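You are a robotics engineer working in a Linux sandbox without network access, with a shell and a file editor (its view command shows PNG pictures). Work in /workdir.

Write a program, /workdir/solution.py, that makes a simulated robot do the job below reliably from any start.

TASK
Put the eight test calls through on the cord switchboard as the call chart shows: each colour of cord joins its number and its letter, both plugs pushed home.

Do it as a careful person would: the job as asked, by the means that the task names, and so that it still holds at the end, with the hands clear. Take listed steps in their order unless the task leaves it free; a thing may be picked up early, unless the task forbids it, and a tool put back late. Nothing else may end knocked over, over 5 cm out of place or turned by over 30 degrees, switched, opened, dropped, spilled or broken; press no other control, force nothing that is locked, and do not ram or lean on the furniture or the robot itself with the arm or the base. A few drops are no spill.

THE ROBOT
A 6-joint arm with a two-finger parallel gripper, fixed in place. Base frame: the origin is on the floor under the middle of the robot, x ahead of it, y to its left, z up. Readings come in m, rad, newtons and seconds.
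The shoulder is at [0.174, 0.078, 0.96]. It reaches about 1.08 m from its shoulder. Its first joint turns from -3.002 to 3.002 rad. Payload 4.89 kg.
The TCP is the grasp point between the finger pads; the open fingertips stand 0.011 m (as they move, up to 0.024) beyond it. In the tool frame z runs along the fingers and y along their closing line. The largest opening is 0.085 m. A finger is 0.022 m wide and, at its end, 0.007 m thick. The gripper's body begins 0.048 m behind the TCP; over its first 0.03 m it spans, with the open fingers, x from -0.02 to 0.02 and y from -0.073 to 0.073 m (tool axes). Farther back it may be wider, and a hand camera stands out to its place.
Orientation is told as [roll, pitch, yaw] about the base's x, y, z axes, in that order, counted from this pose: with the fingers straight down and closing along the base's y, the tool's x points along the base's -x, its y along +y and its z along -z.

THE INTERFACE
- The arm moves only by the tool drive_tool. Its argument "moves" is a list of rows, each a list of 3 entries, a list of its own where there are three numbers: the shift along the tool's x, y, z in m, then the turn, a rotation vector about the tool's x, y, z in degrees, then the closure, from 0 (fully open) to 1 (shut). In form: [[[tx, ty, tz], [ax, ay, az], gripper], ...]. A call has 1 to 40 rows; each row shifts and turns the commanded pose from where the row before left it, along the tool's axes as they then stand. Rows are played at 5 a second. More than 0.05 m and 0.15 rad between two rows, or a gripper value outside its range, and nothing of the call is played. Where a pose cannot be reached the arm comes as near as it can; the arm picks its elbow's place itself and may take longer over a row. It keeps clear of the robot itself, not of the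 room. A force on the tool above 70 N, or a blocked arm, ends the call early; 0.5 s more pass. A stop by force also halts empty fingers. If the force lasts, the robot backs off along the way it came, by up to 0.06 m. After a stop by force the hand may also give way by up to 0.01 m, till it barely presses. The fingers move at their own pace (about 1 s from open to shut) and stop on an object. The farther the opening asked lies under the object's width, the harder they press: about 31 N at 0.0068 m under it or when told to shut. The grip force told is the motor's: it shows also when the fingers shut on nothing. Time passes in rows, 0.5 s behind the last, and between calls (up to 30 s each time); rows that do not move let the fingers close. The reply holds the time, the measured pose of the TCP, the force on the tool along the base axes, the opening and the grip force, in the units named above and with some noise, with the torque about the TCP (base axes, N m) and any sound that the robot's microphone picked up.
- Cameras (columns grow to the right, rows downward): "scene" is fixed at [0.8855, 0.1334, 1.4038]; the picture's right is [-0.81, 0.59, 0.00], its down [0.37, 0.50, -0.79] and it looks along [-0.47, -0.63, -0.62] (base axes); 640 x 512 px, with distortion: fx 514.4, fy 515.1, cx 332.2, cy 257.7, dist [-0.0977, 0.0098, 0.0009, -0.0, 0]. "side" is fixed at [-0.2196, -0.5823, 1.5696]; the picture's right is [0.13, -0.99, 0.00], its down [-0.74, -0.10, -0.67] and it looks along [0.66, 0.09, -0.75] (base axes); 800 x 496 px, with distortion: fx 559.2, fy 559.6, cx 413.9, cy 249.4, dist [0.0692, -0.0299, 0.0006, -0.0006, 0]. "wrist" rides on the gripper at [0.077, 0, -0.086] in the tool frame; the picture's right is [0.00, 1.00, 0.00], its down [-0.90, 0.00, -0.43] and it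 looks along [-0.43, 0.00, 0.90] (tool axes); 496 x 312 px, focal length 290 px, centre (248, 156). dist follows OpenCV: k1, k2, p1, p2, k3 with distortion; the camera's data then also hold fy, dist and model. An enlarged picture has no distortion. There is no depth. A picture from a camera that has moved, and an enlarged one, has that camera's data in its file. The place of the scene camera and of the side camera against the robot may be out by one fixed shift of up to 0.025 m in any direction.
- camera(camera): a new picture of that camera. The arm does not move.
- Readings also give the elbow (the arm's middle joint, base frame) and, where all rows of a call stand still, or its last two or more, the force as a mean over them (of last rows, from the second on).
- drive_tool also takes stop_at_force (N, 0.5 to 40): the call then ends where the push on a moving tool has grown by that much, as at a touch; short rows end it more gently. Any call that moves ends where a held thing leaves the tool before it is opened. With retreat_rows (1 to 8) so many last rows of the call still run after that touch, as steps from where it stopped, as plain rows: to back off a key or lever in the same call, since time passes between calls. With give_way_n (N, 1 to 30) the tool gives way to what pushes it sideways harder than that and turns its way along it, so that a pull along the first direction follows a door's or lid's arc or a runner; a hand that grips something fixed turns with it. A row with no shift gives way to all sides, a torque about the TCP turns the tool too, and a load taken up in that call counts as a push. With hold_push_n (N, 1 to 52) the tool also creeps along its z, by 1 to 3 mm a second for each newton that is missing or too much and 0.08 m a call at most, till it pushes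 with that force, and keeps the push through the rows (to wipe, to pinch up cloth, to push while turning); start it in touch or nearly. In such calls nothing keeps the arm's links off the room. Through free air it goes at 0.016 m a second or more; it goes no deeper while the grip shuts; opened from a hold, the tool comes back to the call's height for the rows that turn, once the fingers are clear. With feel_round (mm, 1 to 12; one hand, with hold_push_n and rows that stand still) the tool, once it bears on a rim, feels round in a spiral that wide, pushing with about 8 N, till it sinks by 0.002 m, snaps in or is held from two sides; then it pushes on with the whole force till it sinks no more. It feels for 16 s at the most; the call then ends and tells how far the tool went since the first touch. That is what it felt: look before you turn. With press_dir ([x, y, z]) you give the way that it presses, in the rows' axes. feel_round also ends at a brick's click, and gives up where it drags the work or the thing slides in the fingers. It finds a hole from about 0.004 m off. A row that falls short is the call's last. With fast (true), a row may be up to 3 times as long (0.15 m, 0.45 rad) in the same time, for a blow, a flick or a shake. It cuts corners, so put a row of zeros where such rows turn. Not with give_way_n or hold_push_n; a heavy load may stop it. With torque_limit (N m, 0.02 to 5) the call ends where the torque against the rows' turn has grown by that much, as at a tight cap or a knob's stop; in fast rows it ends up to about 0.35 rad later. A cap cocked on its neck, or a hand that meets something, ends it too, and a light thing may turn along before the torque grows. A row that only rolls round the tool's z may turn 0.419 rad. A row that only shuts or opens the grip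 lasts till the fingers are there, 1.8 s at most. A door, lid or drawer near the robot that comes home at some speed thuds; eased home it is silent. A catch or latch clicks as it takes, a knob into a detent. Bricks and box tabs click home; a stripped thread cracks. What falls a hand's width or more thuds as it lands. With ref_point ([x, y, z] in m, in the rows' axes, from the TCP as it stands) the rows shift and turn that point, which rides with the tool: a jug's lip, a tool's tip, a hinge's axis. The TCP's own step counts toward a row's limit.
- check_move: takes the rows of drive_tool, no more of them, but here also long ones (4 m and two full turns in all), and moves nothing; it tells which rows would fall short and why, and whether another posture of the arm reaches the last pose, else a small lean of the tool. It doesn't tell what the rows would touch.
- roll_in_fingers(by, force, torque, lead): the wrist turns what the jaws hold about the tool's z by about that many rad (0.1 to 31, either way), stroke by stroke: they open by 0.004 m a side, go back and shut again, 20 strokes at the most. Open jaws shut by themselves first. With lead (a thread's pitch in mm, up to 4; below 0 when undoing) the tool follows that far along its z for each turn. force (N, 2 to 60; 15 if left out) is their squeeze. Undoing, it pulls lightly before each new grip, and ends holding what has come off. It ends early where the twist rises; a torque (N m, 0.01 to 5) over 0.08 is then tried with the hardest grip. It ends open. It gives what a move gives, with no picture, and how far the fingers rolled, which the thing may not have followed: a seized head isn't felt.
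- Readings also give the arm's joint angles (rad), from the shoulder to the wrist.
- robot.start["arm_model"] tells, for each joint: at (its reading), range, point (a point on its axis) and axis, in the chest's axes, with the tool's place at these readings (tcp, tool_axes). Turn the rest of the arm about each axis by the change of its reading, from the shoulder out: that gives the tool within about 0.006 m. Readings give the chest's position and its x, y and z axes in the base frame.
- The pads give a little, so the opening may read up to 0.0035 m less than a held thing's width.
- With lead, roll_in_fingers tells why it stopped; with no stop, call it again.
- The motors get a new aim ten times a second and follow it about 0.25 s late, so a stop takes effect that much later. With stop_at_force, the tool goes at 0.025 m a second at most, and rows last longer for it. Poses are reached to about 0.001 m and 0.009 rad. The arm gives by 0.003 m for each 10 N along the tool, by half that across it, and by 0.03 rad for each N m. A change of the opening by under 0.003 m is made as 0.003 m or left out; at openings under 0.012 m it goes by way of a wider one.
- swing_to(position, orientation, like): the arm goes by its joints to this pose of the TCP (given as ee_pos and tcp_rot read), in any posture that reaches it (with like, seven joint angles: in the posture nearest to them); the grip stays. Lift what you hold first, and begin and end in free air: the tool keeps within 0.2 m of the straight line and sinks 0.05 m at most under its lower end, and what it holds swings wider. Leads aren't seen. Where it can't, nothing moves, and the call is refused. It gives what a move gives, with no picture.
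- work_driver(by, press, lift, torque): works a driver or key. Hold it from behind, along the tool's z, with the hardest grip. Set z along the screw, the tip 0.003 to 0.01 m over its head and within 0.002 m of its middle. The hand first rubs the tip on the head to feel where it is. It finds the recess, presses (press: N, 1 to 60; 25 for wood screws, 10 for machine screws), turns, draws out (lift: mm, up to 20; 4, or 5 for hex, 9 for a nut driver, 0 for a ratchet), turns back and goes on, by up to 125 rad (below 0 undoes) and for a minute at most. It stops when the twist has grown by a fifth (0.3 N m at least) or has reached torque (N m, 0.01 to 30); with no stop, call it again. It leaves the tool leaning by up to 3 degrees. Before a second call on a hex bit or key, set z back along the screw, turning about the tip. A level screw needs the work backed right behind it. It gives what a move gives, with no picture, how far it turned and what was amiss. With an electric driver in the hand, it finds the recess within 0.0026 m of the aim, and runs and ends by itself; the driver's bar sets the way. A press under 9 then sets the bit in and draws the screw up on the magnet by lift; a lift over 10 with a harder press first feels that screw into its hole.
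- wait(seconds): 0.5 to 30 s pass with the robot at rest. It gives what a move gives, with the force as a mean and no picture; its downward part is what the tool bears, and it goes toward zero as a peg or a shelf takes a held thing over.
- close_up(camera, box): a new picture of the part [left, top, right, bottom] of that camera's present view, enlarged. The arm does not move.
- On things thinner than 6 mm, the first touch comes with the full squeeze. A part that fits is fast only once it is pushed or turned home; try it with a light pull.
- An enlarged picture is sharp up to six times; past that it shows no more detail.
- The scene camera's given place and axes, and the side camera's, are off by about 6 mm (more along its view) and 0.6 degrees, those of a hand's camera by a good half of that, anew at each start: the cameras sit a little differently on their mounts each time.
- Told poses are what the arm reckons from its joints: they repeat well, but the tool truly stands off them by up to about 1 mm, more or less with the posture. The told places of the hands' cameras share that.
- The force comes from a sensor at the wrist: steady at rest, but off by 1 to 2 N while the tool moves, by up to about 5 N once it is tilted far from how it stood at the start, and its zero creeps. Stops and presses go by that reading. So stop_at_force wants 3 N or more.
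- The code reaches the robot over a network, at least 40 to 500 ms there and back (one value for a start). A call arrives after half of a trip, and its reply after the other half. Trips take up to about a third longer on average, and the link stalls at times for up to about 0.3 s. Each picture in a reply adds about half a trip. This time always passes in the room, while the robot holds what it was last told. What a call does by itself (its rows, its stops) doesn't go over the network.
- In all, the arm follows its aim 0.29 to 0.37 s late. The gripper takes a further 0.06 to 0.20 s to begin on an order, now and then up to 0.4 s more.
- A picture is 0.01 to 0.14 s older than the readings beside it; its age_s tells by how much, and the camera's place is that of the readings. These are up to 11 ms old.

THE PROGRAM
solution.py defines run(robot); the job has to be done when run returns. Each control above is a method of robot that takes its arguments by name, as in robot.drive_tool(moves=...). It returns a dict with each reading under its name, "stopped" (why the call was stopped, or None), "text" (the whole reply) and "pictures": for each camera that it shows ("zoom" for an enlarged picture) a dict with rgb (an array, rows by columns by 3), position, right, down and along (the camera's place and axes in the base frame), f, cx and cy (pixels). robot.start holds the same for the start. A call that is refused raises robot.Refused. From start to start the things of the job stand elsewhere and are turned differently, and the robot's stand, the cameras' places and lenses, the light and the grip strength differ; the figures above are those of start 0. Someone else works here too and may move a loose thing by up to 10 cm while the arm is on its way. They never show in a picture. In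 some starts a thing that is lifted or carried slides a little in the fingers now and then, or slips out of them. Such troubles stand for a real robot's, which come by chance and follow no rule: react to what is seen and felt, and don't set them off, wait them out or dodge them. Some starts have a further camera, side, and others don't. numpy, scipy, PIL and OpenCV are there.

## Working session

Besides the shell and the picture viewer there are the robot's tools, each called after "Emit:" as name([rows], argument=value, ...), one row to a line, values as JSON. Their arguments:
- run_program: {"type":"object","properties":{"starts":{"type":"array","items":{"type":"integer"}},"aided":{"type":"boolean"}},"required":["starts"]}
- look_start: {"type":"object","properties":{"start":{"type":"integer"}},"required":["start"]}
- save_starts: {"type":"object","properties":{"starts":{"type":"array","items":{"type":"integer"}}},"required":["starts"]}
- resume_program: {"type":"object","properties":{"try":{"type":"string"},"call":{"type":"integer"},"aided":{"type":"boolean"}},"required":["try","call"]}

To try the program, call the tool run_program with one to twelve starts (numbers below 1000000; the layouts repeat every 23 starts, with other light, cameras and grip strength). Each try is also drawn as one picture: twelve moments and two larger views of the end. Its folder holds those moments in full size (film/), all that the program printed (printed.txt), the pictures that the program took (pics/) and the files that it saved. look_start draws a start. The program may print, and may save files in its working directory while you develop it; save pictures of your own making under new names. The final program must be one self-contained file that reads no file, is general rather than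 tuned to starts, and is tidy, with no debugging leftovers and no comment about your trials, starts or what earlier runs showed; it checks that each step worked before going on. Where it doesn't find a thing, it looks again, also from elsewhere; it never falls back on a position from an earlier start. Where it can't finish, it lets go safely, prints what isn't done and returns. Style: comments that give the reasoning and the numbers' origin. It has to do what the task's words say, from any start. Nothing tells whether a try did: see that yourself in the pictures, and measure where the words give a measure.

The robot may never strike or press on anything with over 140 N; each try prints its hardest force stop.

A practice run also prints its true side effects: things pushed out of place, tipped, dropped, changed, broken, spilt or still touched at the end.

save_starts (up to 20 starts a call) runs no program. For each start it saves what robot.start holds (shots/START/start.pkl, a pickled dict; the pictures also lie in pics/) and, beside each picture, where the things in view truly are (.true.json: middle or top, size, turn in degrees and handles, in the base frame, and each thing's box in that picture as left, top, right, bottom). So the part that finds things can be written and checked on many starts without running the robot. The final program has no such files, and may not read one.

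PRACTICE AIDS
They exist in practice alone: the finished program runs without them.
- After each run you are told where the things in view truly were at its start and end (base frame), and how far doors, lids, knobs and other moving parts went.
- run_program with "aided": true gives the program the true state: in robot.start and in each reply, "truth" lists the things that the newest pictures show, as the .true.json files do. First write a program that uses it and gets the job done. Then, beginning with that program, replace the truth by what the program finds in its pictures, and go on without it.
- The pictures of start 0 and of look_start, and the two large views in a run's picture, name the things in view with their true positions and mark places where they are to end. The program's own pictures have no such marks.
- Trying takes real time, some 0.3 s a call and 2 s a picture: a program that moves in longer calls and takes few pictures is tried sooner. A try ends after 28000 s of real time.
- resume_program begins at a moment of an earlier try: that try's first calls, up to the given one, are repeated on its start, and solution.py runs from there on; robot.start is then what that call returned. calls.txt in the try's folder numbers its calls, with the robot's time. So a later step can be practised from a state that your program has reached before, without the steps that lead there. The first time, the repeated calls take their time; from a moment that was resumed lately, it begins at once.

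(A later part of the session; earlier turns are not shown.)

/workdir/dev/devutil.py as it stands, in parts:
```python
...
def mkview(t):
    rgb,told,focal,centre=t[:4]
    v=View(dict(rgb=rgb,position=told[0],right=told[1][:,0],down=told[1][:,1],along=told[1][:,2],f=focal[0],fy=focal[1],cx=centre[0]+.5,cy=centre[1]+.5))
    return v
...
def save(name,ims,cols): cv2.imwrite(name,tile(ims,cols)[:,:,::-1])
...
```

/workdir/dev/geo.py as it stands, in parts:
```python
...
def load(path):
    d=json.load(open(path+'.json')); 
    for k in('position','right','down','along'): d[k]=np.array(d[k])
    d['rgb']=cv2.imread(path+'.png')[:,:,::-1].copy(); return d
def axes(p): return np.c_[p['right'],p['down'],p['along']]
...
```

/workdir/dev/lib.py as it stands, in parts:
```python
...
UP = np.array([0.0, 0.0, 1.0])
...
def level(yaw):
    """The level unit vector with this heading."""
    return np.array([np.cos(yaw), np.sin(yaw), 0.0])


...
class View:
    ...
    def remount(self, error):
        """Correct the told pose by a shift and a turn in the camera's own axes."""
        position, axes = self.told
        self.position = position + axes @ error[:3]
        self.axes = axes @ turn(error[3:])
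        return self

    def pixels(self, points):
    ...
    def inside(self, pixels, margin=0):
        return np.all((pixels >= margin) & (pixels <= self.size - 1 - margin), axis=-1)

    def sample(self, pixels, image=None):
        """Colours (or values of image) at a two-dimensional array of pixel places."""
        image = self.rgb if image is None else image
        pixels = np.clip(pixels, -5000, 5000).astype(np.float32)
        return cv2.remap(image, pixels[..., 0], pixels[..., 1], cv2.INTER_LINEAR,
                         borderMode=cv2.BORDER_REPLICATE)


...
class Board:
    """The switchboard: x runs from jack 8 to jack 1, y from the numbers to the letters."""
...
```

```bash
cd /workdir/dev; cat src/c_arm.py expcommon.py exp4.py exp5.py devutil.py montage.py
```

```text
class Kinematics:
    """Closed-form joint angles of the six-joint arm, elbow up and wrist as at the start."""

    def __init__(self, start):
        model = start["arm_model"]
        used = [k for k, axis in enumerate(model["axis"]) if np.any(axis)]
        chest = np.array(start["chest position"])
        point = np.array(model["point"])[used] + chest
        self.range = np.array(model["range"])[used]
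        self.foot = point[0]
        side = np.array(model["axis"])[used[1]]
        tcp, tool_z = np.array(model["tcp"]) + chest, np.array(model["tool_axes"][2])
        self.hand = (tcp - point[4]) @ tool_z
        wrist = tcp - self.hand * tool_z
        self.offset = (wrist - self.foot) @ side
        flat = point - np.outer((point - self.foot) @ side, side)
        self.upper, self.fore = np.linalg.norm(np.diff(flat[1:4], axis=0), axis=1)
        self.knuckle = np.linalg.norm(wrist - point[4])

    def solve(self, position, axes):
        """Joint angles, and the places of elbow, forearm's end, first and second wrist joint."""
        wrist = position - self.hand * axes[:, 2]
        span = np.hypot(*(wrist - self.foot)[:2])
        if span < 2 * self.offset:
            return None
        swing = heading(wrist - self.foot) - np.arcsin(self.offset / span)
        out, side = level(swing), level(swing + np.pi / 2)
        link = unit(np.cross(side, axes[:, 2]))
        first = wrist + self.knuckle * link
        reach, rise = (first - self.foot) @ out, (first - self.foot)[2]
        bend = (reach ** 2 + rise ** 2 - self.upper ** 2 - self.fore ** 2) / (2 * self.upper * self.fore)
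        if abs(bend) > 1:
            return None
        elbow = np.arccos(bend)
        lift = np.arctan2(reach, rise) - np.arctan2(self.fore * np.sin(elbow), self.upper + self.fore * bend)
        nod = wrap(lift + elbow + np.arctan2(-link[2], -link @ out) - np.pi / 2) + np.pi / 2
        roll = np.arctan2(np.cross(link, axes[:, 0]) @ axes[:, 2], link @ axes[:, 0])
        angles = np.array([swing, lift, elbow, nod, np.arccos(side @ axes[:, 2]), roll])
        knee = self.foot + self.upper * (out * np.sin(lift) + UP * np.cos(lift))
        return angles, np.array([knee, first - self.offset * side, first, wrist])


class Pose:
    """A place of the TCP with a level closing line (see hand_axes)."""

    def __init__(self, position, yaw, tilt):
        self.position, self.yaw, self.tilt = np.array(position, float), float(yaw), float(tilt)
        self.axes = hand_axes(yaw, tilt)

    def shifted(self, shift):
        return Pose(self.position + shift, self.yaw, self.tilt)

    def towards(self, other, step, step_angle):
        """Poses on the straight way to other, other included."""
        angle = np.hypot(other.yaw - self.yaw, other.tilt - self.tilt)
        count = int(max(np.linalg.norm(other.position - self.position) / step, angle / step_angle)) + 1
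        return [Pose(self.position + part * (other.position - self.position),
                     self.yaw + part * (other.yaw - self.yaw), self.tilt + part * (other.tilt - self.tilt))
                for part in np.arange(1, count + 1) / count]


FULL_OPENING = 0.085
CAMERA_AT = np.array([0.077, 0.0, -0.086])
CAMERA_LEAN = np.radians(25.5)


class Arm:
    """The robot's controls, in poses of the base frame."""

    def __init__(self, robot):
        self.robot = robot
        self.kinematics = Kinematics(robot.start)
        self.mount = np.zeros(6)
        self.opening = FULL_OPENING
        self.take(robot.start)
        self.aim = (self.position, self.axes)

    def take(self, reading):
        self.reading = reading
        self.position = np.array(reading["ee_pos"], float)
        self.axes = Rotation.from_euler("xyz", reading["tcp_rot"]).as_matrix() @ TOOL_AT_ZERO
        self.force = np.array(reading["wrist_force"], float)
        self.width = reading["width"]
        return reading

    def pose_at(self, position, yaw, tilt):
        """A pose whose yaw is counted from the heading at which the last joint is in mid range."""
        middle = heading(np.asarray(position) - self.kinematics.foot) + np.pi - 0.2
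        return Pose(position, middle + wrap(yaw - middle), tilt)

    @property
    def pose(self):
        position, axes = self.aim
        yaw = heading(np.cross(UP, axes[:, 1]))
        return self.pose_at(position, yaw, np.arctan2(axes[:, 2] @ level(yaw), -axes[2, 2]))

    def drive(self, targets, **options):
        """Play one row for each (position, axes); tell whether all of them ran."""
        for begin in range(0, len(targets), 40):
            position, axes = self.aim
            rows = []
            for next_position, next_axes in targets[begin:begin + 40]:
                rotvec = Rotation.from_matrix(axes.T @ next_axes).as_rotvec(degrees=True)
                rows.append([(axes.T @ (next_position - position)).tolist(), rotvec.tolist(),
                             float(1 - self.opening / FULL_OPENING)])
                position, axes = next_position, next_axes
            self.take(self.robot.drive_tool(moves=rows, **options))
            if self.reading["stopped"] or "out of reach" in self.reading["text"]:
                self.aim = (self.position, self.axes)
                return False
            self.aim = (position, axes)
        return True

    def move(self, *poses, step=0.04, **options):
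        way = [self.pose]
        for pose in poses:
            way += way[-1].towards(pose, step, 0.13)
        return self.drive([(pose.position, pose.axes) for pose in way[1:]], **options)

    def grip(self, opening):
        self.opening = opening
        self.drive([self.aim])
        return self.width

    def rest(self, seconds=0.5):
        self.take(self.robot.wait(seconds=seconds))

    def look(self, camera="wrist", box=None):
        if box is None:
            view = View(self.robot.camera(camera=camera)["pictures"][camera])
        else:
            box = [int(round(edge)) for edge in box]
            view = View(self.robot.close_up(camera=camera, box=box)["pictures"]["zoom"])
        return view.remount(self.mount) if camera == "wrist" else view

    def looking_at(self, point, distance, yaw, tilt):
        """The pose from which the wrist camera has point in the middle of its picture."""
        sight = hand_axes(yaw, tilt - CAMERA_LEAN)[:, 2]
        return self.pose_at(point - distance * sight - hand_axes(yaw, tilt) @ CAMERA_AT, yaw, tilt)


import pickle
D=np.radians
np.set_printoptions(precision=4,suppress=True,linewidth=150)
def calib(robot,arm):
    sc,board=find_board(View(robot.start['pictures']['scene']),0.80,np.array([0.3,-0.3,0]),0.9)
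    views=[]
    y0=board.yaw+np.pi/2
    for dist,dy,tilt,off in [(0.30,0,15,0),(0.24,80,40,0),(0.2,0,-25,0.06),(0.2,0,-25,-0.06),(0.24,-80,45,0)]:
        p=arm.looking_at(board.centre+board.axes[:,0]*off,dist,y0+D(dy),D(tilt))
        arm.move(p)
        views.append(arm.look())
    sc,board=find_board(views[0],0.80,board.centre,0.3)
    for search in(0.012,0.003):
        S=[see_rings(v.remount(arm.mount),board,search) for v in views]
        board,arm.mount,err=fit_board(S,board,np.zeros(6))
    print('board',board.pose,arm.mount,err)
    return board
def zoom(arm,c,X,half):
    v=View(arm.robot.start['pictures'][c])
    u=v.pixels(np.array(X));h=half/np.linalg.norm(X-v.position)*v.focal[0]
    return arm.look(c,np.clip([u[0]-h,u[1]-h*.8,u[0]+h,u[1]+h*.8],0,np.tile(v.size,2)))
def say(arm,t):
    r=arm.reading; print(t,r['t'],arm.position,'err',(arm.position-arm.aim[0])*1000,'F',arm.force,r['moment'],'w',r['width'],r['gripper_force'],r['stopped'],{k:v for k,v in r.items() if k not in('stopped','text','t','ee_pos','tcp_rot','wrist_force','moment','width','gripper_force','joint angles','elbow','chest position','chest axes','pictures','truth',"joints allow a turn about the tool's z of")})
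CORNER=np.array([-0.011,0,0.024])
def do_plug(arm,board,centre,yaw,jack,th=55,dy=0):
    th=D(th)
    a=level(yaw); tip=np.array(centre)+a*0.037; tip[2]=board.table+0.0073
    corner=tip-a*0.048; corner[2]=board.table+0.001
    p=arm.pose_at(corner-hand_axes(yaw,th)@CORNER,yaw,th)
    tip_t=p.axes.T@(tip-p.position)
    arm.opening=0.030
    arm.move(Pose([*arm.position[:2],0.95],arm.pose.yaw,0),Pose([*p.position[:2],0.93],p.yaw,0),p.shifted(UP*0.08),p.shifted(UP*0.02)); arm.look()
    arm.move(p,step=0.005,stop_at_force=5); say(arm,'down')
    zoom(arm,'scene',tip,0.12)
    arm.grip(0); say(arm,'grip'); arm.look()
    arm.move(p.shifted(UP*0.04),step=0.02); say(arm,'lift'); arm.look(box=[124,40,372,250])
    J=board.jack(jack)
    y2=board.yaw+np.pi/2+D(dy); t2=th-np.pi/2
    q=arm.pose_at(J-hand_axes(y2,t2)@tip_t,y2,t2)
    arm.move(Pose([*p.position[:2],0.88],p.yaw,0),q.shifted(UP*0.06),step=0.03); say(arm,'carry'); arm.look('scene');arm.look(box=[124,40,372,250])
    arm.move(q.shifted(UP*0.004),step=0.02); arm.rest(); say(arm,'hover'); arm.look(box=[124,40,372,250]); zoom(arm,'scene',J,0.07)
    for d in np.arange(0.0,0.034,0.003):
        ok=arm.move(q.shifted(-UP*d),stop_at_force=30); say(arm,'in %.3f'%d)
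        if not ok or arm.force[2]>45: break
    arm.look(); zoom(arm,'scene',J,0.07)
    arm.grip(0.026); say(arm,'open')
    arm.move(arm.pose.shifted(-arm.pose.axes[:,2]*0.08),step=0.02); say(arm,'away'); arm.look()
    arm.move(arm.pose.shifted(UP*0.1)); zoom(arm,'scene',J,0.25)
def both(arm,X,h=0.3):
    zoom(arm,'scene',X,h); zoom(arm,'side',X,h)
def pick(arm,board,centre,yaw,th):
    a=level(yaw); tip=np.array(centre)+a*0.037; tip[2]=board.table+0.0073
    corner=tip-a*0.048; corner[2]=board.table+0.001
    p=arm.pose_at(corner-hand_axes(yaw,th)@CORNER,yaw,th)
    arm.opening=0.030
    arm.move(Pose([*arm.position[:2],0.95],arm.pose.yaw,0),Pose([*p.position[:2],0.93],p.yaw,0),p.shifted(UP*0.08),p.shifted(UP*0.02))
    arm.move(p,step=0.005,stop_at_force=5); say(arm,'down')
    arm.grip(0); say(arm,'grip')
    return p,p.axes.T@(tip-p.position)
def truth_plugs(robot,colour,board):
    out=[]
    for t in robot.start['truth']:
        if t['name']==colour+' patch plug':
            c=np.array(t['centre']); yaw=D(t['yaw']+90)
            if level(yaw)@(board.centre-c)<0: yaw+=np.pi
            out.append((c,yaw))
    out.sort(key=lambda o:board.local(o[0])[1])
    return out
def insert(arm,board,p,tip_t,jack,dy=0,verbose=False):
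    J=board.jack(jack)
    y2=board.yaw+np.pi/2+D(dy); t2=p.tilt-np.pi/2
    q=arm.pose_at(J-hand_axes(y2,t2)@tip_t,y2,t2)
    a=p.shifted(UP*0.05)
    b=Pose([*p.position[:2],0.90],p.yaw,0)
    arm.move(a,b,q.shifted(UP*0.055),step=0.025)
    arm.move(q.shifted(UP*0.003),step=0.02)
    if verbose:
        for d in np.arange(0.012,0.052,0.002):
            ok=arm.move(q.shifted(-UP*d)); say(arm,'in %.3f'%d)
            if not ok or arm.force[2]>38: break
    else:
        arm.move(q.shifted(-UP*0.045),step=0.003,stop_at_force=25); say(arm,'in'); print(q.position-arm.position)
    arm.aim=(arm.position,arm.aim[1])
    arm.grip(0.026)
    arm.move(arm.pose.shifted(-arm.pose.axes[:,2]*0.08),step=0.02)
    arm.move(arm.looking_at(J,0.40,y2,D(10))); arm.grip(0.085); arm.look()
    both(arm,board.centre,0.35)
def run(robot):
    arm=Arm(robot)
    board=calib(robot,arm)
    plan=[('blue','2'),('green','4'),('yellow','3'),('red','1')] if board.yaw<0.6 else [('red','C'),('blue','A'),('yellow','F'),('green','B')]
    for k,(colour,jack) in enumerate(plan):
        c,yaw=truth_plugs(robot,colour,board)[0]
        p,tip_t=pick(arm,board,c,yaw,D(55))
        insert(arm,board,p,tip_t,jack,verbose=k==0)
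def run(robot):
    arm=Arm(robot)
    board=calib(robot,arm)
    y0=board.yaw+np.pi/2
    views=[]
    base=board.centre-UP*0.06
    for x,y,dist,dy,tilt in [(-0.27,0,0.36,0,10),(-0.25,0.02,0.30,-60,10),(0,0,0.45,0,0),(0.27,0,0.36,0,10),(0.25,0.02,0.30,60,10)]:
        p=arm.looking_at(base+board.axes@[x,y,0],dist,y0+D(dy),D(tilt))
        print(arm.move(p))
        views.append(arm.look())
        views.append(arm.look(box=[124,60,372,216]))
    p=arm.looking_at(base+board.axes@[0,-0.3,0.15],0.5,y0,D(-40))
    print(arm.move(p)); views.append(arm.look())
    pickle.dump(([ (v.rgb.astype(np.uint8),v.told,v.focal,v.centre) for v in views],board.pose,arm.mount),open('views.pkl','wb'))
import pickle, numpy as np, cv2, json, glob
from lib import *
def mkview(t):
    rgb,told,focal,centre=t[:4]
    v=View(dict(rgb=rgb,position=told[0],right=told[1][:,0],down=told[1][:,1],along=told[1][:,2],f=focal[0],fy=focal[1],cx=centre[0]+.5,cy=centre[1]+.5))
    return v
def loadpic(path):
    d=json.load(open(path+'.json')); d['rgb']=cv2.imread(path+'.png')[:,:,::-1].copy(); return View(d)
def tile(ims,cols):
    H=max(i.shape[0] for i in ims); W=max(i.shape[1] for i in ims)
    rows=(len(ims)+cols-1)//cols
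    out=np.zeros((H*rows,W*cols,3),np.uint8)
    for k,i in enumerate(ims):
        out[(k//cols)*H:(k//cols)*H+i.shape[0],(k%cols)*W:(k%cols)*W+i.shape[1]]=np.clip(i,0,255)
    return out
def save(name,ims,cols): cv2.imwrite(name,tile(ims,cols)[:,:,::-1])
np.set_printoptions(precision=4,suppress=True,linewidth=160)
import sys, cv2, numpy as np
def montage(files, cols, w=None):
    ims=[cv2.imread(f) for f in files]
    if w: ims=[cv2.resize(i,(w,int(i.shape[0]*w/i.shape[1])),interpolation=cv2.INTER_AREA if i.shape[1]>w else cv2.INTER_CUBIC) for i in ims]
    H=max(i.shape[0] for i in ims); W=max(i.shape[1] for i in ims)
    rows=(len(ims)+cols-1)//cols
    out=np.zeros((H*rows,W*cols,3),np.uint8)
    for k,i in enumerate(ims):
        out[(k//cols)*H:(k//cols)*H+i.shape[0],(k%cols)*W:(k%cols)*W+i.shape[1]]=i
    return out
if __name__=='__main__':
    cv2.imwrite(sys.argv[1],montage(sys.argv[4:],int(sys.argv[2]),int(sys.argv[3]) or None))
```

```bash
cd /workdir/dev; ls ../runs/011_start1 ../runs/011_start1/pics; python3 - <<'E'
from devutil import *
for s in (4,16):
    V,pose,mount=pickle.load(open(f'../runs/011_start{s}/views.pkl','rb'))
    save(f'/tmp/v{s}.png',[v[0] for v in V],4)
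E
cat ../shots/4/pics/000_scene.true.json | head -c 1500
```

```text
../runs/011_start1:
calls.txt
film
film.png
pics
printed.txt
solution.py
views.pkl

../runs/011_start1/pics:
000_scene.json
000_scene.png
000_side.json
000_side.png
000_wrist.json
000_wrist.png
002_wrist.json
002_wrist.png
005_wrist.json
005_wrist.png
007_wrist.json
007_wrist.png
010_wrist.json
010_wrist.png
012_wrist.json
012_wrist.png
015_wrist.json
015_wrist.png
016_zoom.json
016_zoom.png
018_wrist.json
018_wrist.png
019_zoom.json
019_zoom.png
022_wrist.json
022_wrist.png
023_zoom.json
023_zoom.png
025_wrist.json
025_wrist.png
026_zoom.json
026_zoom.png
029_wrist.json
029_wrist.png
030_zoom.json
030_zoom.png
032_wrist.json
032_wrist.png
{"time_s": 0.0, "things": [{"name": "red patch cord", "centre": [0.175, -0.71, 0.744], "corners": [[0.128, -0.763, 0.742], [0.155, -0.777, 0.746], [0.234, -0.644, 0.747], [0.2, -0.624, 0.747]], "top_z": 0.747, "box": [316, 383, 363, 477]}, {"name": "red patch plug", "centre": [0.217, -0.593, 0.747], "size": [0.015, 0.014, 0.074], "yaw": -29.0, "tilt": 90, "foot_top_z": [0.738, 0.756], "box": [307, 352, 320, 389]}, {"name": "red patch plug", "centre": [0.254, -0.615, 0.747], "size": [0.015, 0.014, 0.074], "yaw": -35.0, "tilt": 90, "foot_top_z": [0.738, 0.756], "box": [330, 348, 341, 384]}, {"name": "blue patch cord", "centre": [0.751, -0.227, 0.743], "corners": [[0.702, -0.302, 0.747], [0.817, -0.192, 0.742], [0.795, -0.168, 0.742], [0.672, -0.269, 0.747]], "top_z": 0.747, "box": [358, 122, 380, 162]}, {"name": "blue patch plug", "centre": [0.647, -0.293, 0.747], "size": [0.015, 0.014, 0.074], "yaw": 133.0, "tilt": 90, "foot_top_z": [0.74, 0.755], "box": [356, 161, 363, 184]}, {"name": "blue patch plug", "centre": [0.677, -0.325, 0.747], "size": [0.015, 0.014, 0.074],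 "yaw": 133.0, "tilt": 90, "foot_top_z": [0.74, 0.755], "box": [374, 162, 380, 185]}, {"name": "yellow patch cord", "centre": [0.343, -0.692, 0.743], "corners": [[0.281, -0.737, 0.742], [0.302, -0.756, 0.742], [0.412, -0.654, 0.747], [0.397, -0.613, 0.747]], "top_z": 0.747, "box": [381, 318, 412, 406]}, {"name": "yellow patch plug", "centre": [0.43, -0.601, 0.747], "size": [0.015, 0.014, 0.074], "yaw": 110.0, "til
```

View /tmp/v4.png

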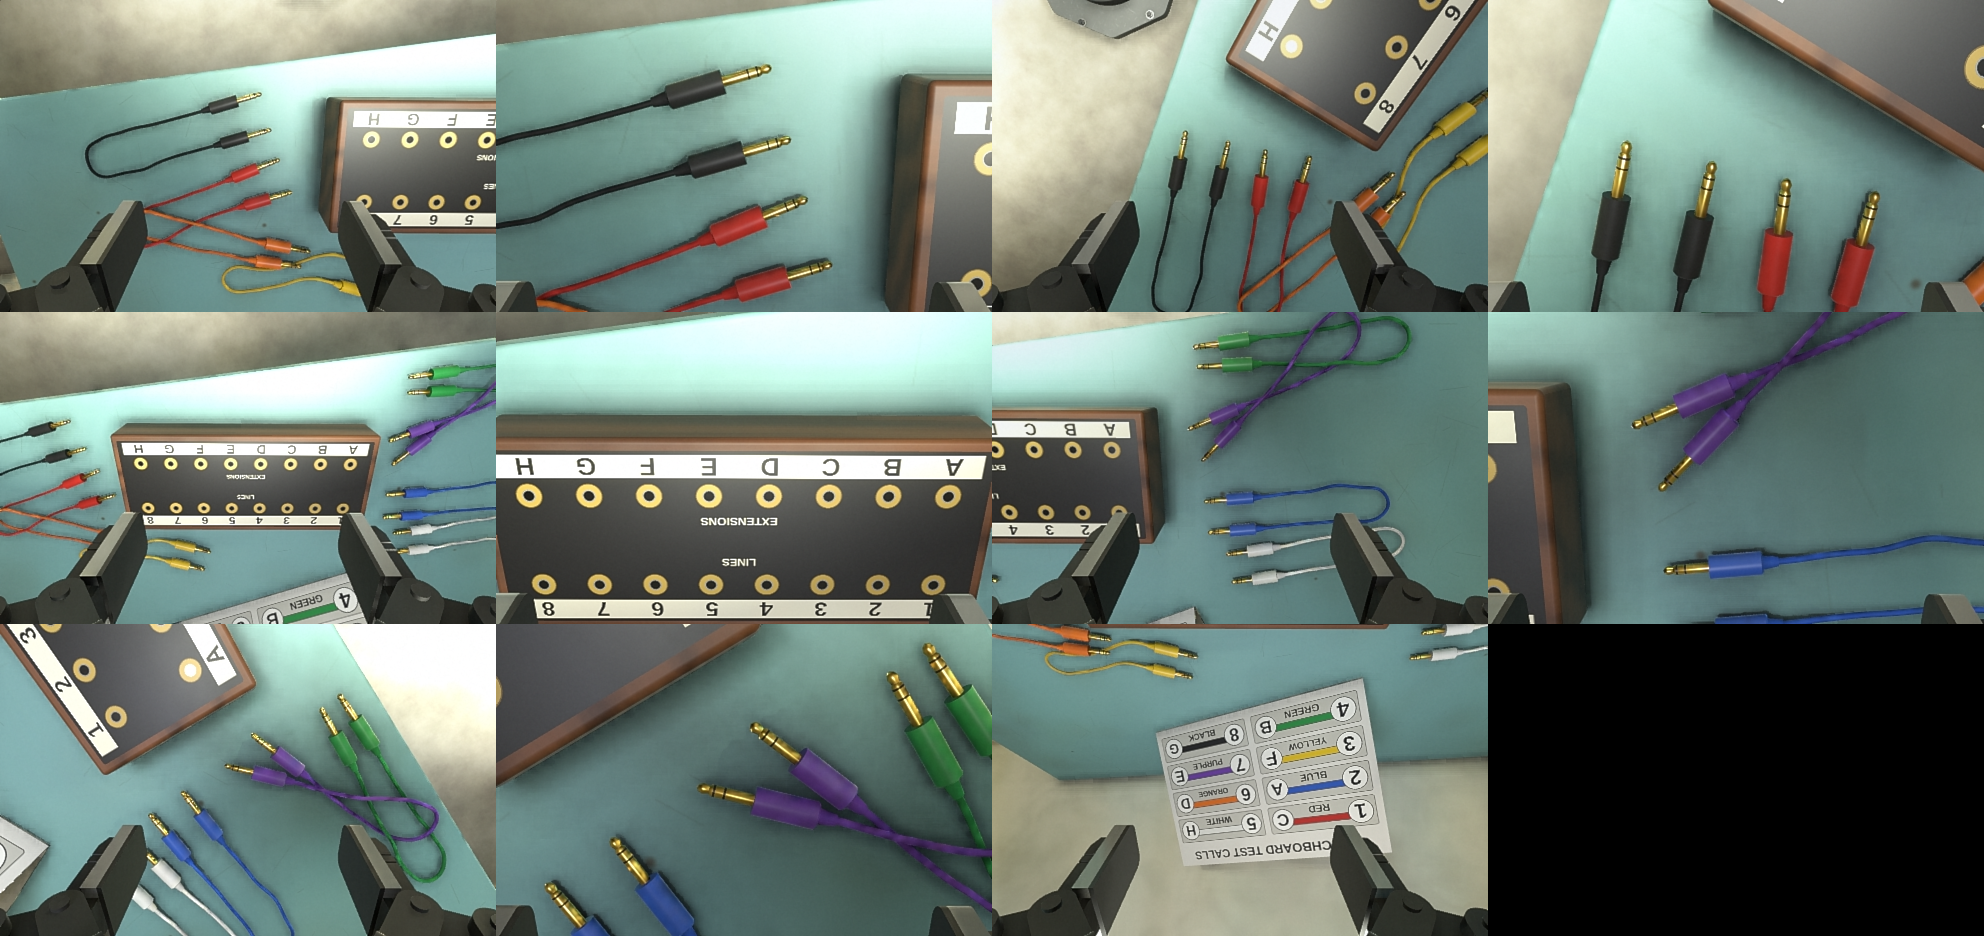

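```bash
cd /workdir/dev; python3 - <<'E'
from devutil import *
ims=[]
for s in (1,3,5,6,9,11,12,16,18,19,21):
    V,pose,mount=pickle.load(open(f'../runs/011_start{s}/views.pkl','rb'))
    ims+= [V[0][0],V[6][0],V[10][0]]
save('/tmp/va.png',ims[:18],3); save('/tmp/vb.png',ims[18:],3)
E
```

```text
(no output)
```

View /tmp/va.png

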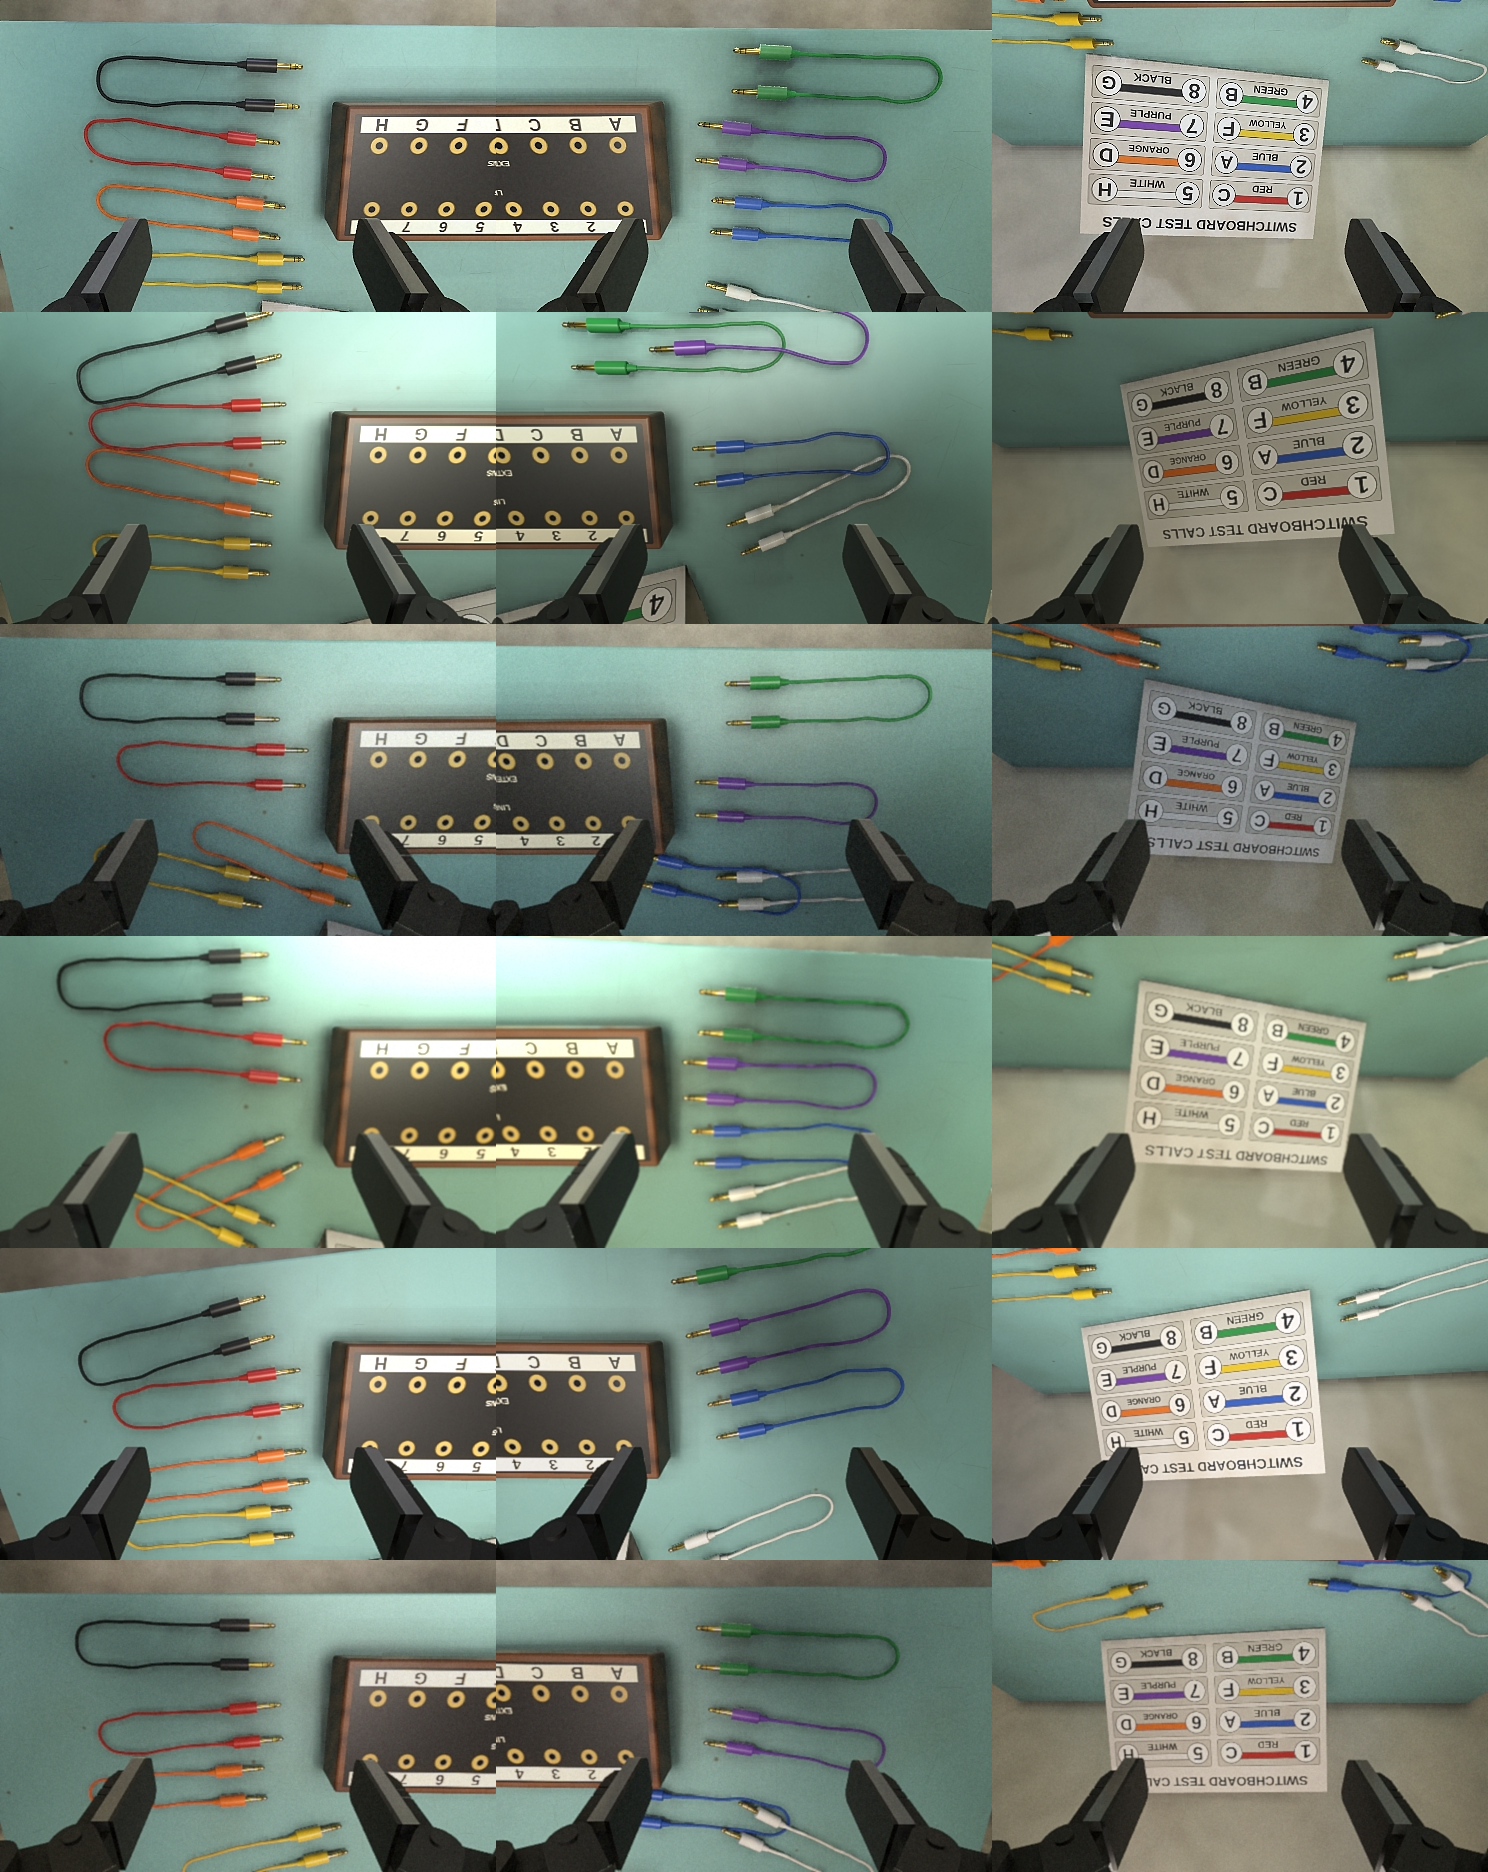

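View /tmp/vb.png

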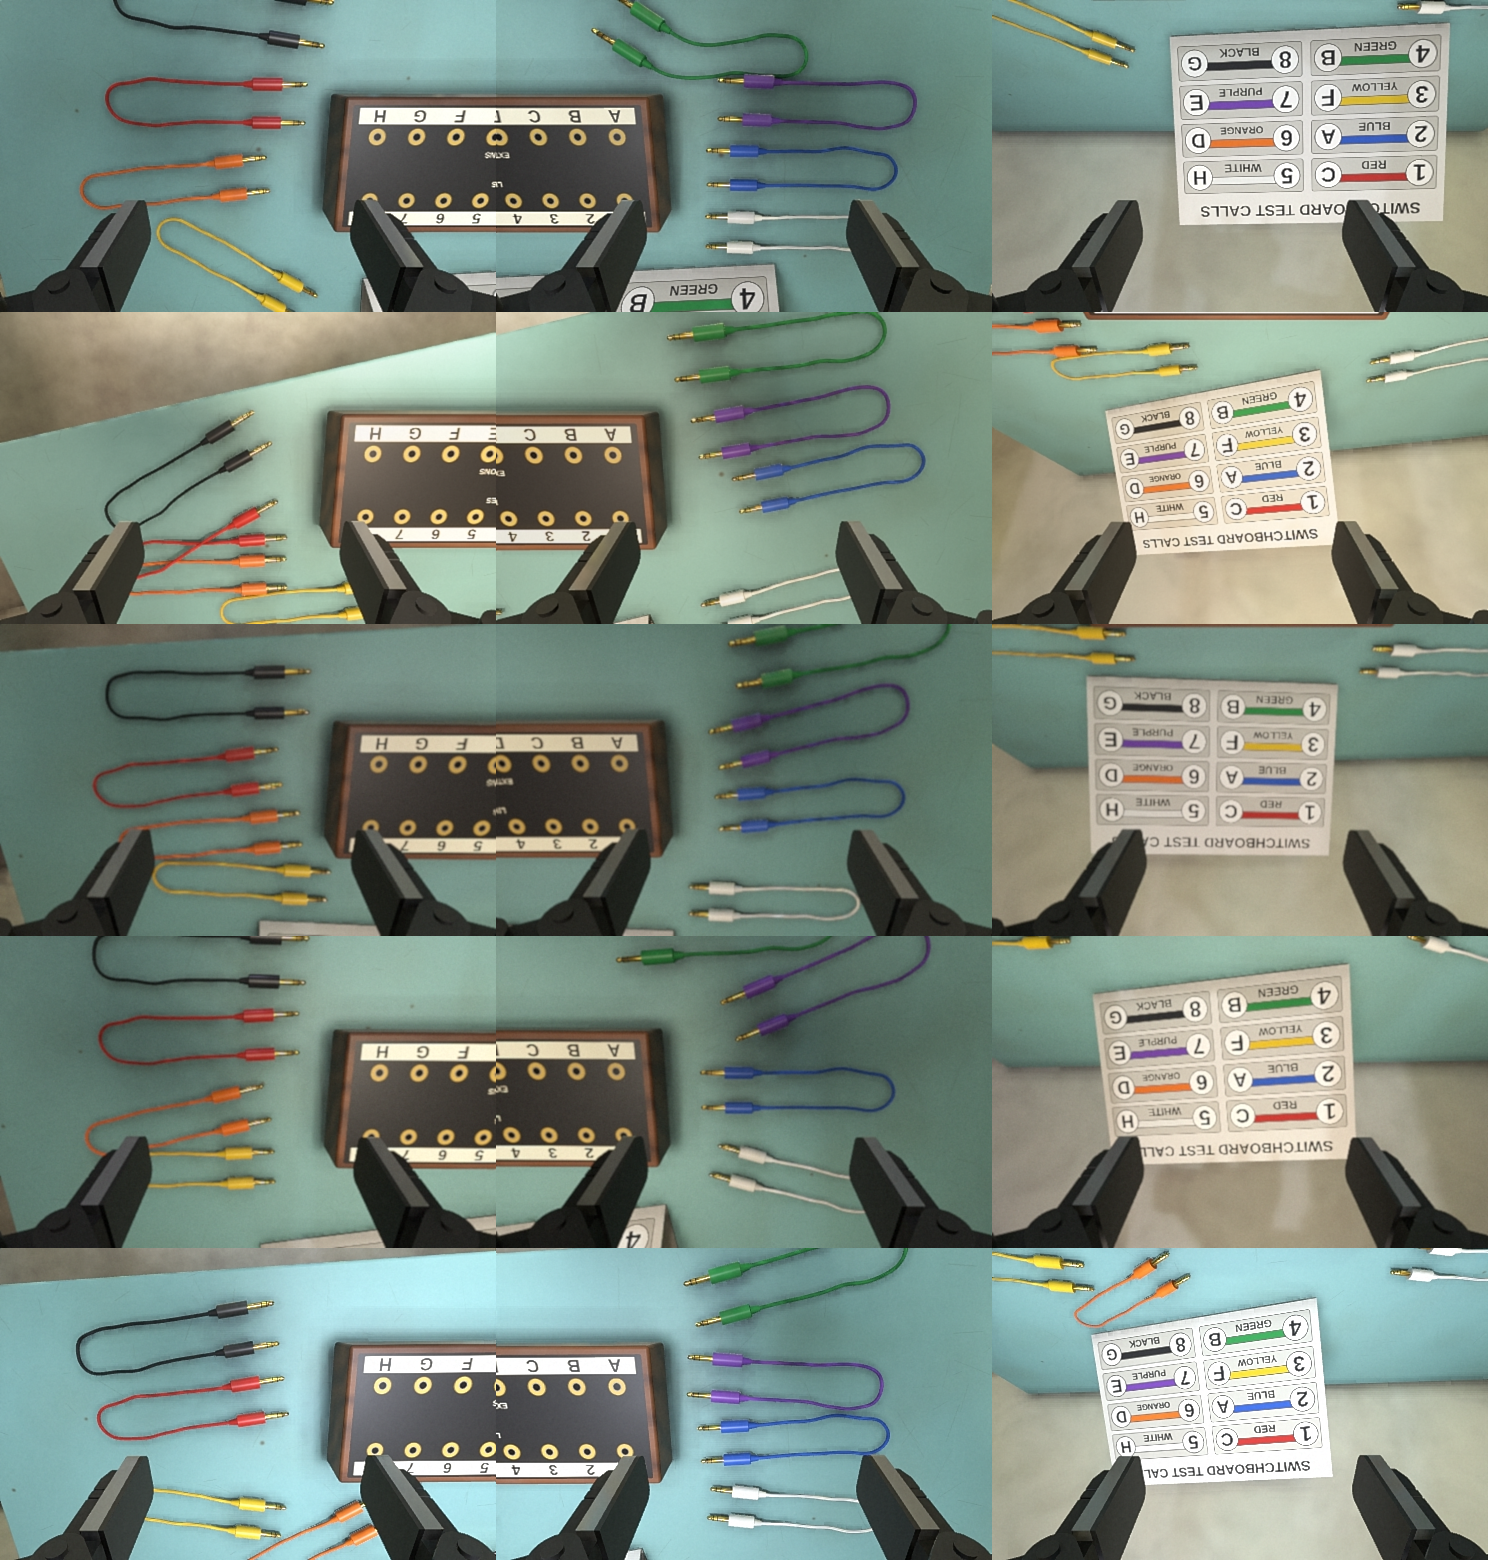

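```bash
cd /workdir/dev; cat >> devutil.py <<'E'
S11=(1,3,4,5,6,9,11,12,16,18,19,21)
def load11(s):
    V,pose,mount=pickle.load(open(f'../runs/011_start{s}/views.pkl','rb'))
    return [mkview(v).remount(mount) for v in V],Board(*pose),mount
def truth(s):
    out={}
    for f in glob.glob(f'../shots/{s}/pics/*.true.json'):
        for t in json.load(open(f))['things']:
            if 'plug' in t['name']: out[(t['name'].split()[0],tuple(t['centre']))]=t
    return [(k[0],t) for k,t in out.items()]
E
python3 - <<'E'
from devutil import *
for s in S11:
    V,b,m=load11(s)
    acc={}
    for name,t in truth(s):
        c=np.array(t['centre']); d=level(np.radians(t['yaw']+90))
        if d@(b.centre-c)<0: d=-d
        for v in V[:10]:
            pts=c+d*np.linspace(-0.022,0.002,9)[:,None,None]+np.cross(UP,d)*np.linspace(-0.004,0.004,5)[None,:,None]
            px=v.pixels(pts)
            if v.inside(px).all() and px[...,1].max()<200:
                acc.setdefault(name,[]).append(np.median(v.sample(px).reshape(-1,3),0))
    v=V[4]
    pts=b.centre+np.linspace(-0.13,0.13,50)[:,None,None]*b.axes[:,0]+np.linspace(0.05,0.06,5)[None,:,None]*b.axes[:,1]
    lab=np.percentile(v.sample(v.pixels(pts)).reshape(-1,3),70,axis=0)
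    tab=np.median(V[6].rgb[100:200,:].reshape(-1,3),0)
    print(s,'lab',lab.round(),'tab',tab.round(),{k[:3]:np.median(a,0).round().astype(int).tolist() for k,a in sorted(acc.items())})
E
```

```text
1 lab [255. 255. 249.] tab [107. 134. 125.] {'blu': [59, 101, 190], 'gre': [71, 139, 86], 'red': [194, 68, 65]}
3 lab [226. 223. 193.] tab [82. 98. 89.] {'blu': [47, 73, 134], 'gre': [65, 162, 79], 'red': [174, 49, 42], 'whi': [164, 163, 149]}
4 lab [255. 255. 255.] tab [ 87. 115. 110.] {'blu': [58, 89, 167], 'gre': [61, 138, 78], 'red': [191, 58, 48], 'yel': [168, 144, 44]}
5 lab [216. 216. 196.] tab [ 90. 110. 104.] {'blu': [42, 63, 121], 'gre': [53, 132, 64], 'red': [147, 45, 39]}
6 lab [255. 255. 243.] tab [108. 131. 114.] {'blu': [59, 85, 150], 'gre': [56, 123, 63], 'red': [192, 69, 58]}
9 lab [238. 234. 226.] tab [ 95. 115. 107.] {'blu': [54, 83, 156], 'gre': [49, 104, 54], 'red': [192, 56, 49]}
11 lab [236. 229. 214.] tab [ 89. 111. 101.] {'blu': [71, 98, 172], 'gre': [49, 100, 55], 'red': [164, 48, 40]}
12 lab [254. 250. 228.] tab [ 88. 109. 107.] {'blu': [55, 84, 158], 'gre': [53, 137, 71], 'red': [156, 55, 48]}
16 lab [238. 235. 223.] tab [110. 123. 112.] {'blu': [69, 100, 170], 'gre': [65, 127, 66], 'red': [202, 56, 42], 'yel': [229, 205, 98]}
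18 lab [232. 218. 185.] tab [ 83. 101.  93.] {'blu': [50, 76, 135], 'gre': [53, 100, 59], 'red': [149, 47, 41], 'yel': [187, 151, 49]}
19 lab [241. 230. 198.] tab [ 84. 103.  93.] {'blu': [45, 65, 116], 'gre': [49, 112, 55], 'red': [161, 47, 37]}
21 lab [255. 255. 255.] tab [114. 147. 149.] {'blu': [72, 116, 221], 'gre': [68, 141, 80], 'red': [213, 69, 64]}
```

```bash
cd /workdir/dev; python3 - <<'E'
from devutil import *
ims=[]
for s in (1,3,5,6,18,21):
    V,b,m=load11(s)
    ims+=[V[3].rgb,V[9].rgb]
save('/tmp/va.png',ims,3)
E
ls ../runs/007_start0/pics | grep png | tr '\n' ' '
```

```text
000_scene.png 000_side.png 000_wrist.png 002_wrist.png 005_wrist.png 007_wrist.png 010_wrist.png 012_wrist.png 016_wrist.png 018_zoom.png 021_wrist.png 023_zoom.png 026_scene.png 027_zoom.png 030_zoom.png 031_zoom.png 047_wrist.png 048_zoom.png 051_wrist.png 054_zoom.png 
```

View /tmp/va.png

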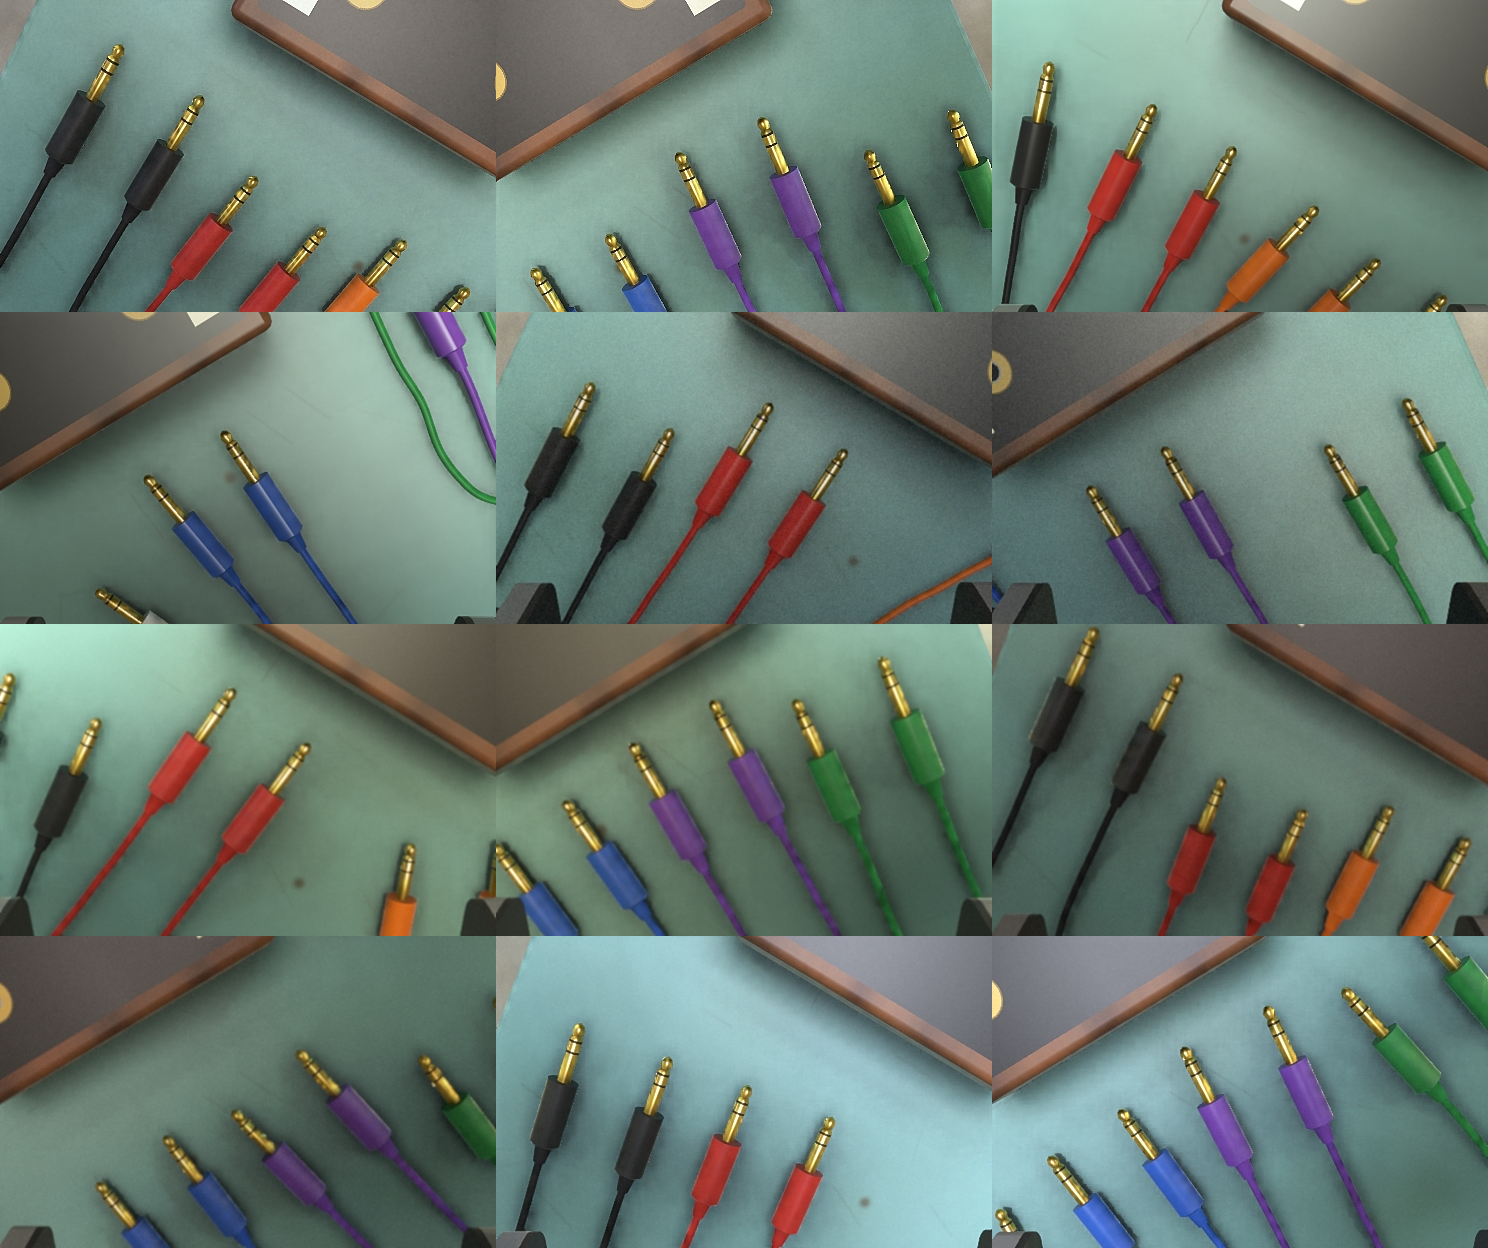

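```bash
cd /workdir/runs/007_start0/pics; python3 /workdir/dev/montage.py /tmp/va.png 3 496 016_wrist.png 021_wrist.png 023_zoom.png 030_zoom.png 047_wrist.png 031_zoom.png
```

```text
(no output)
```

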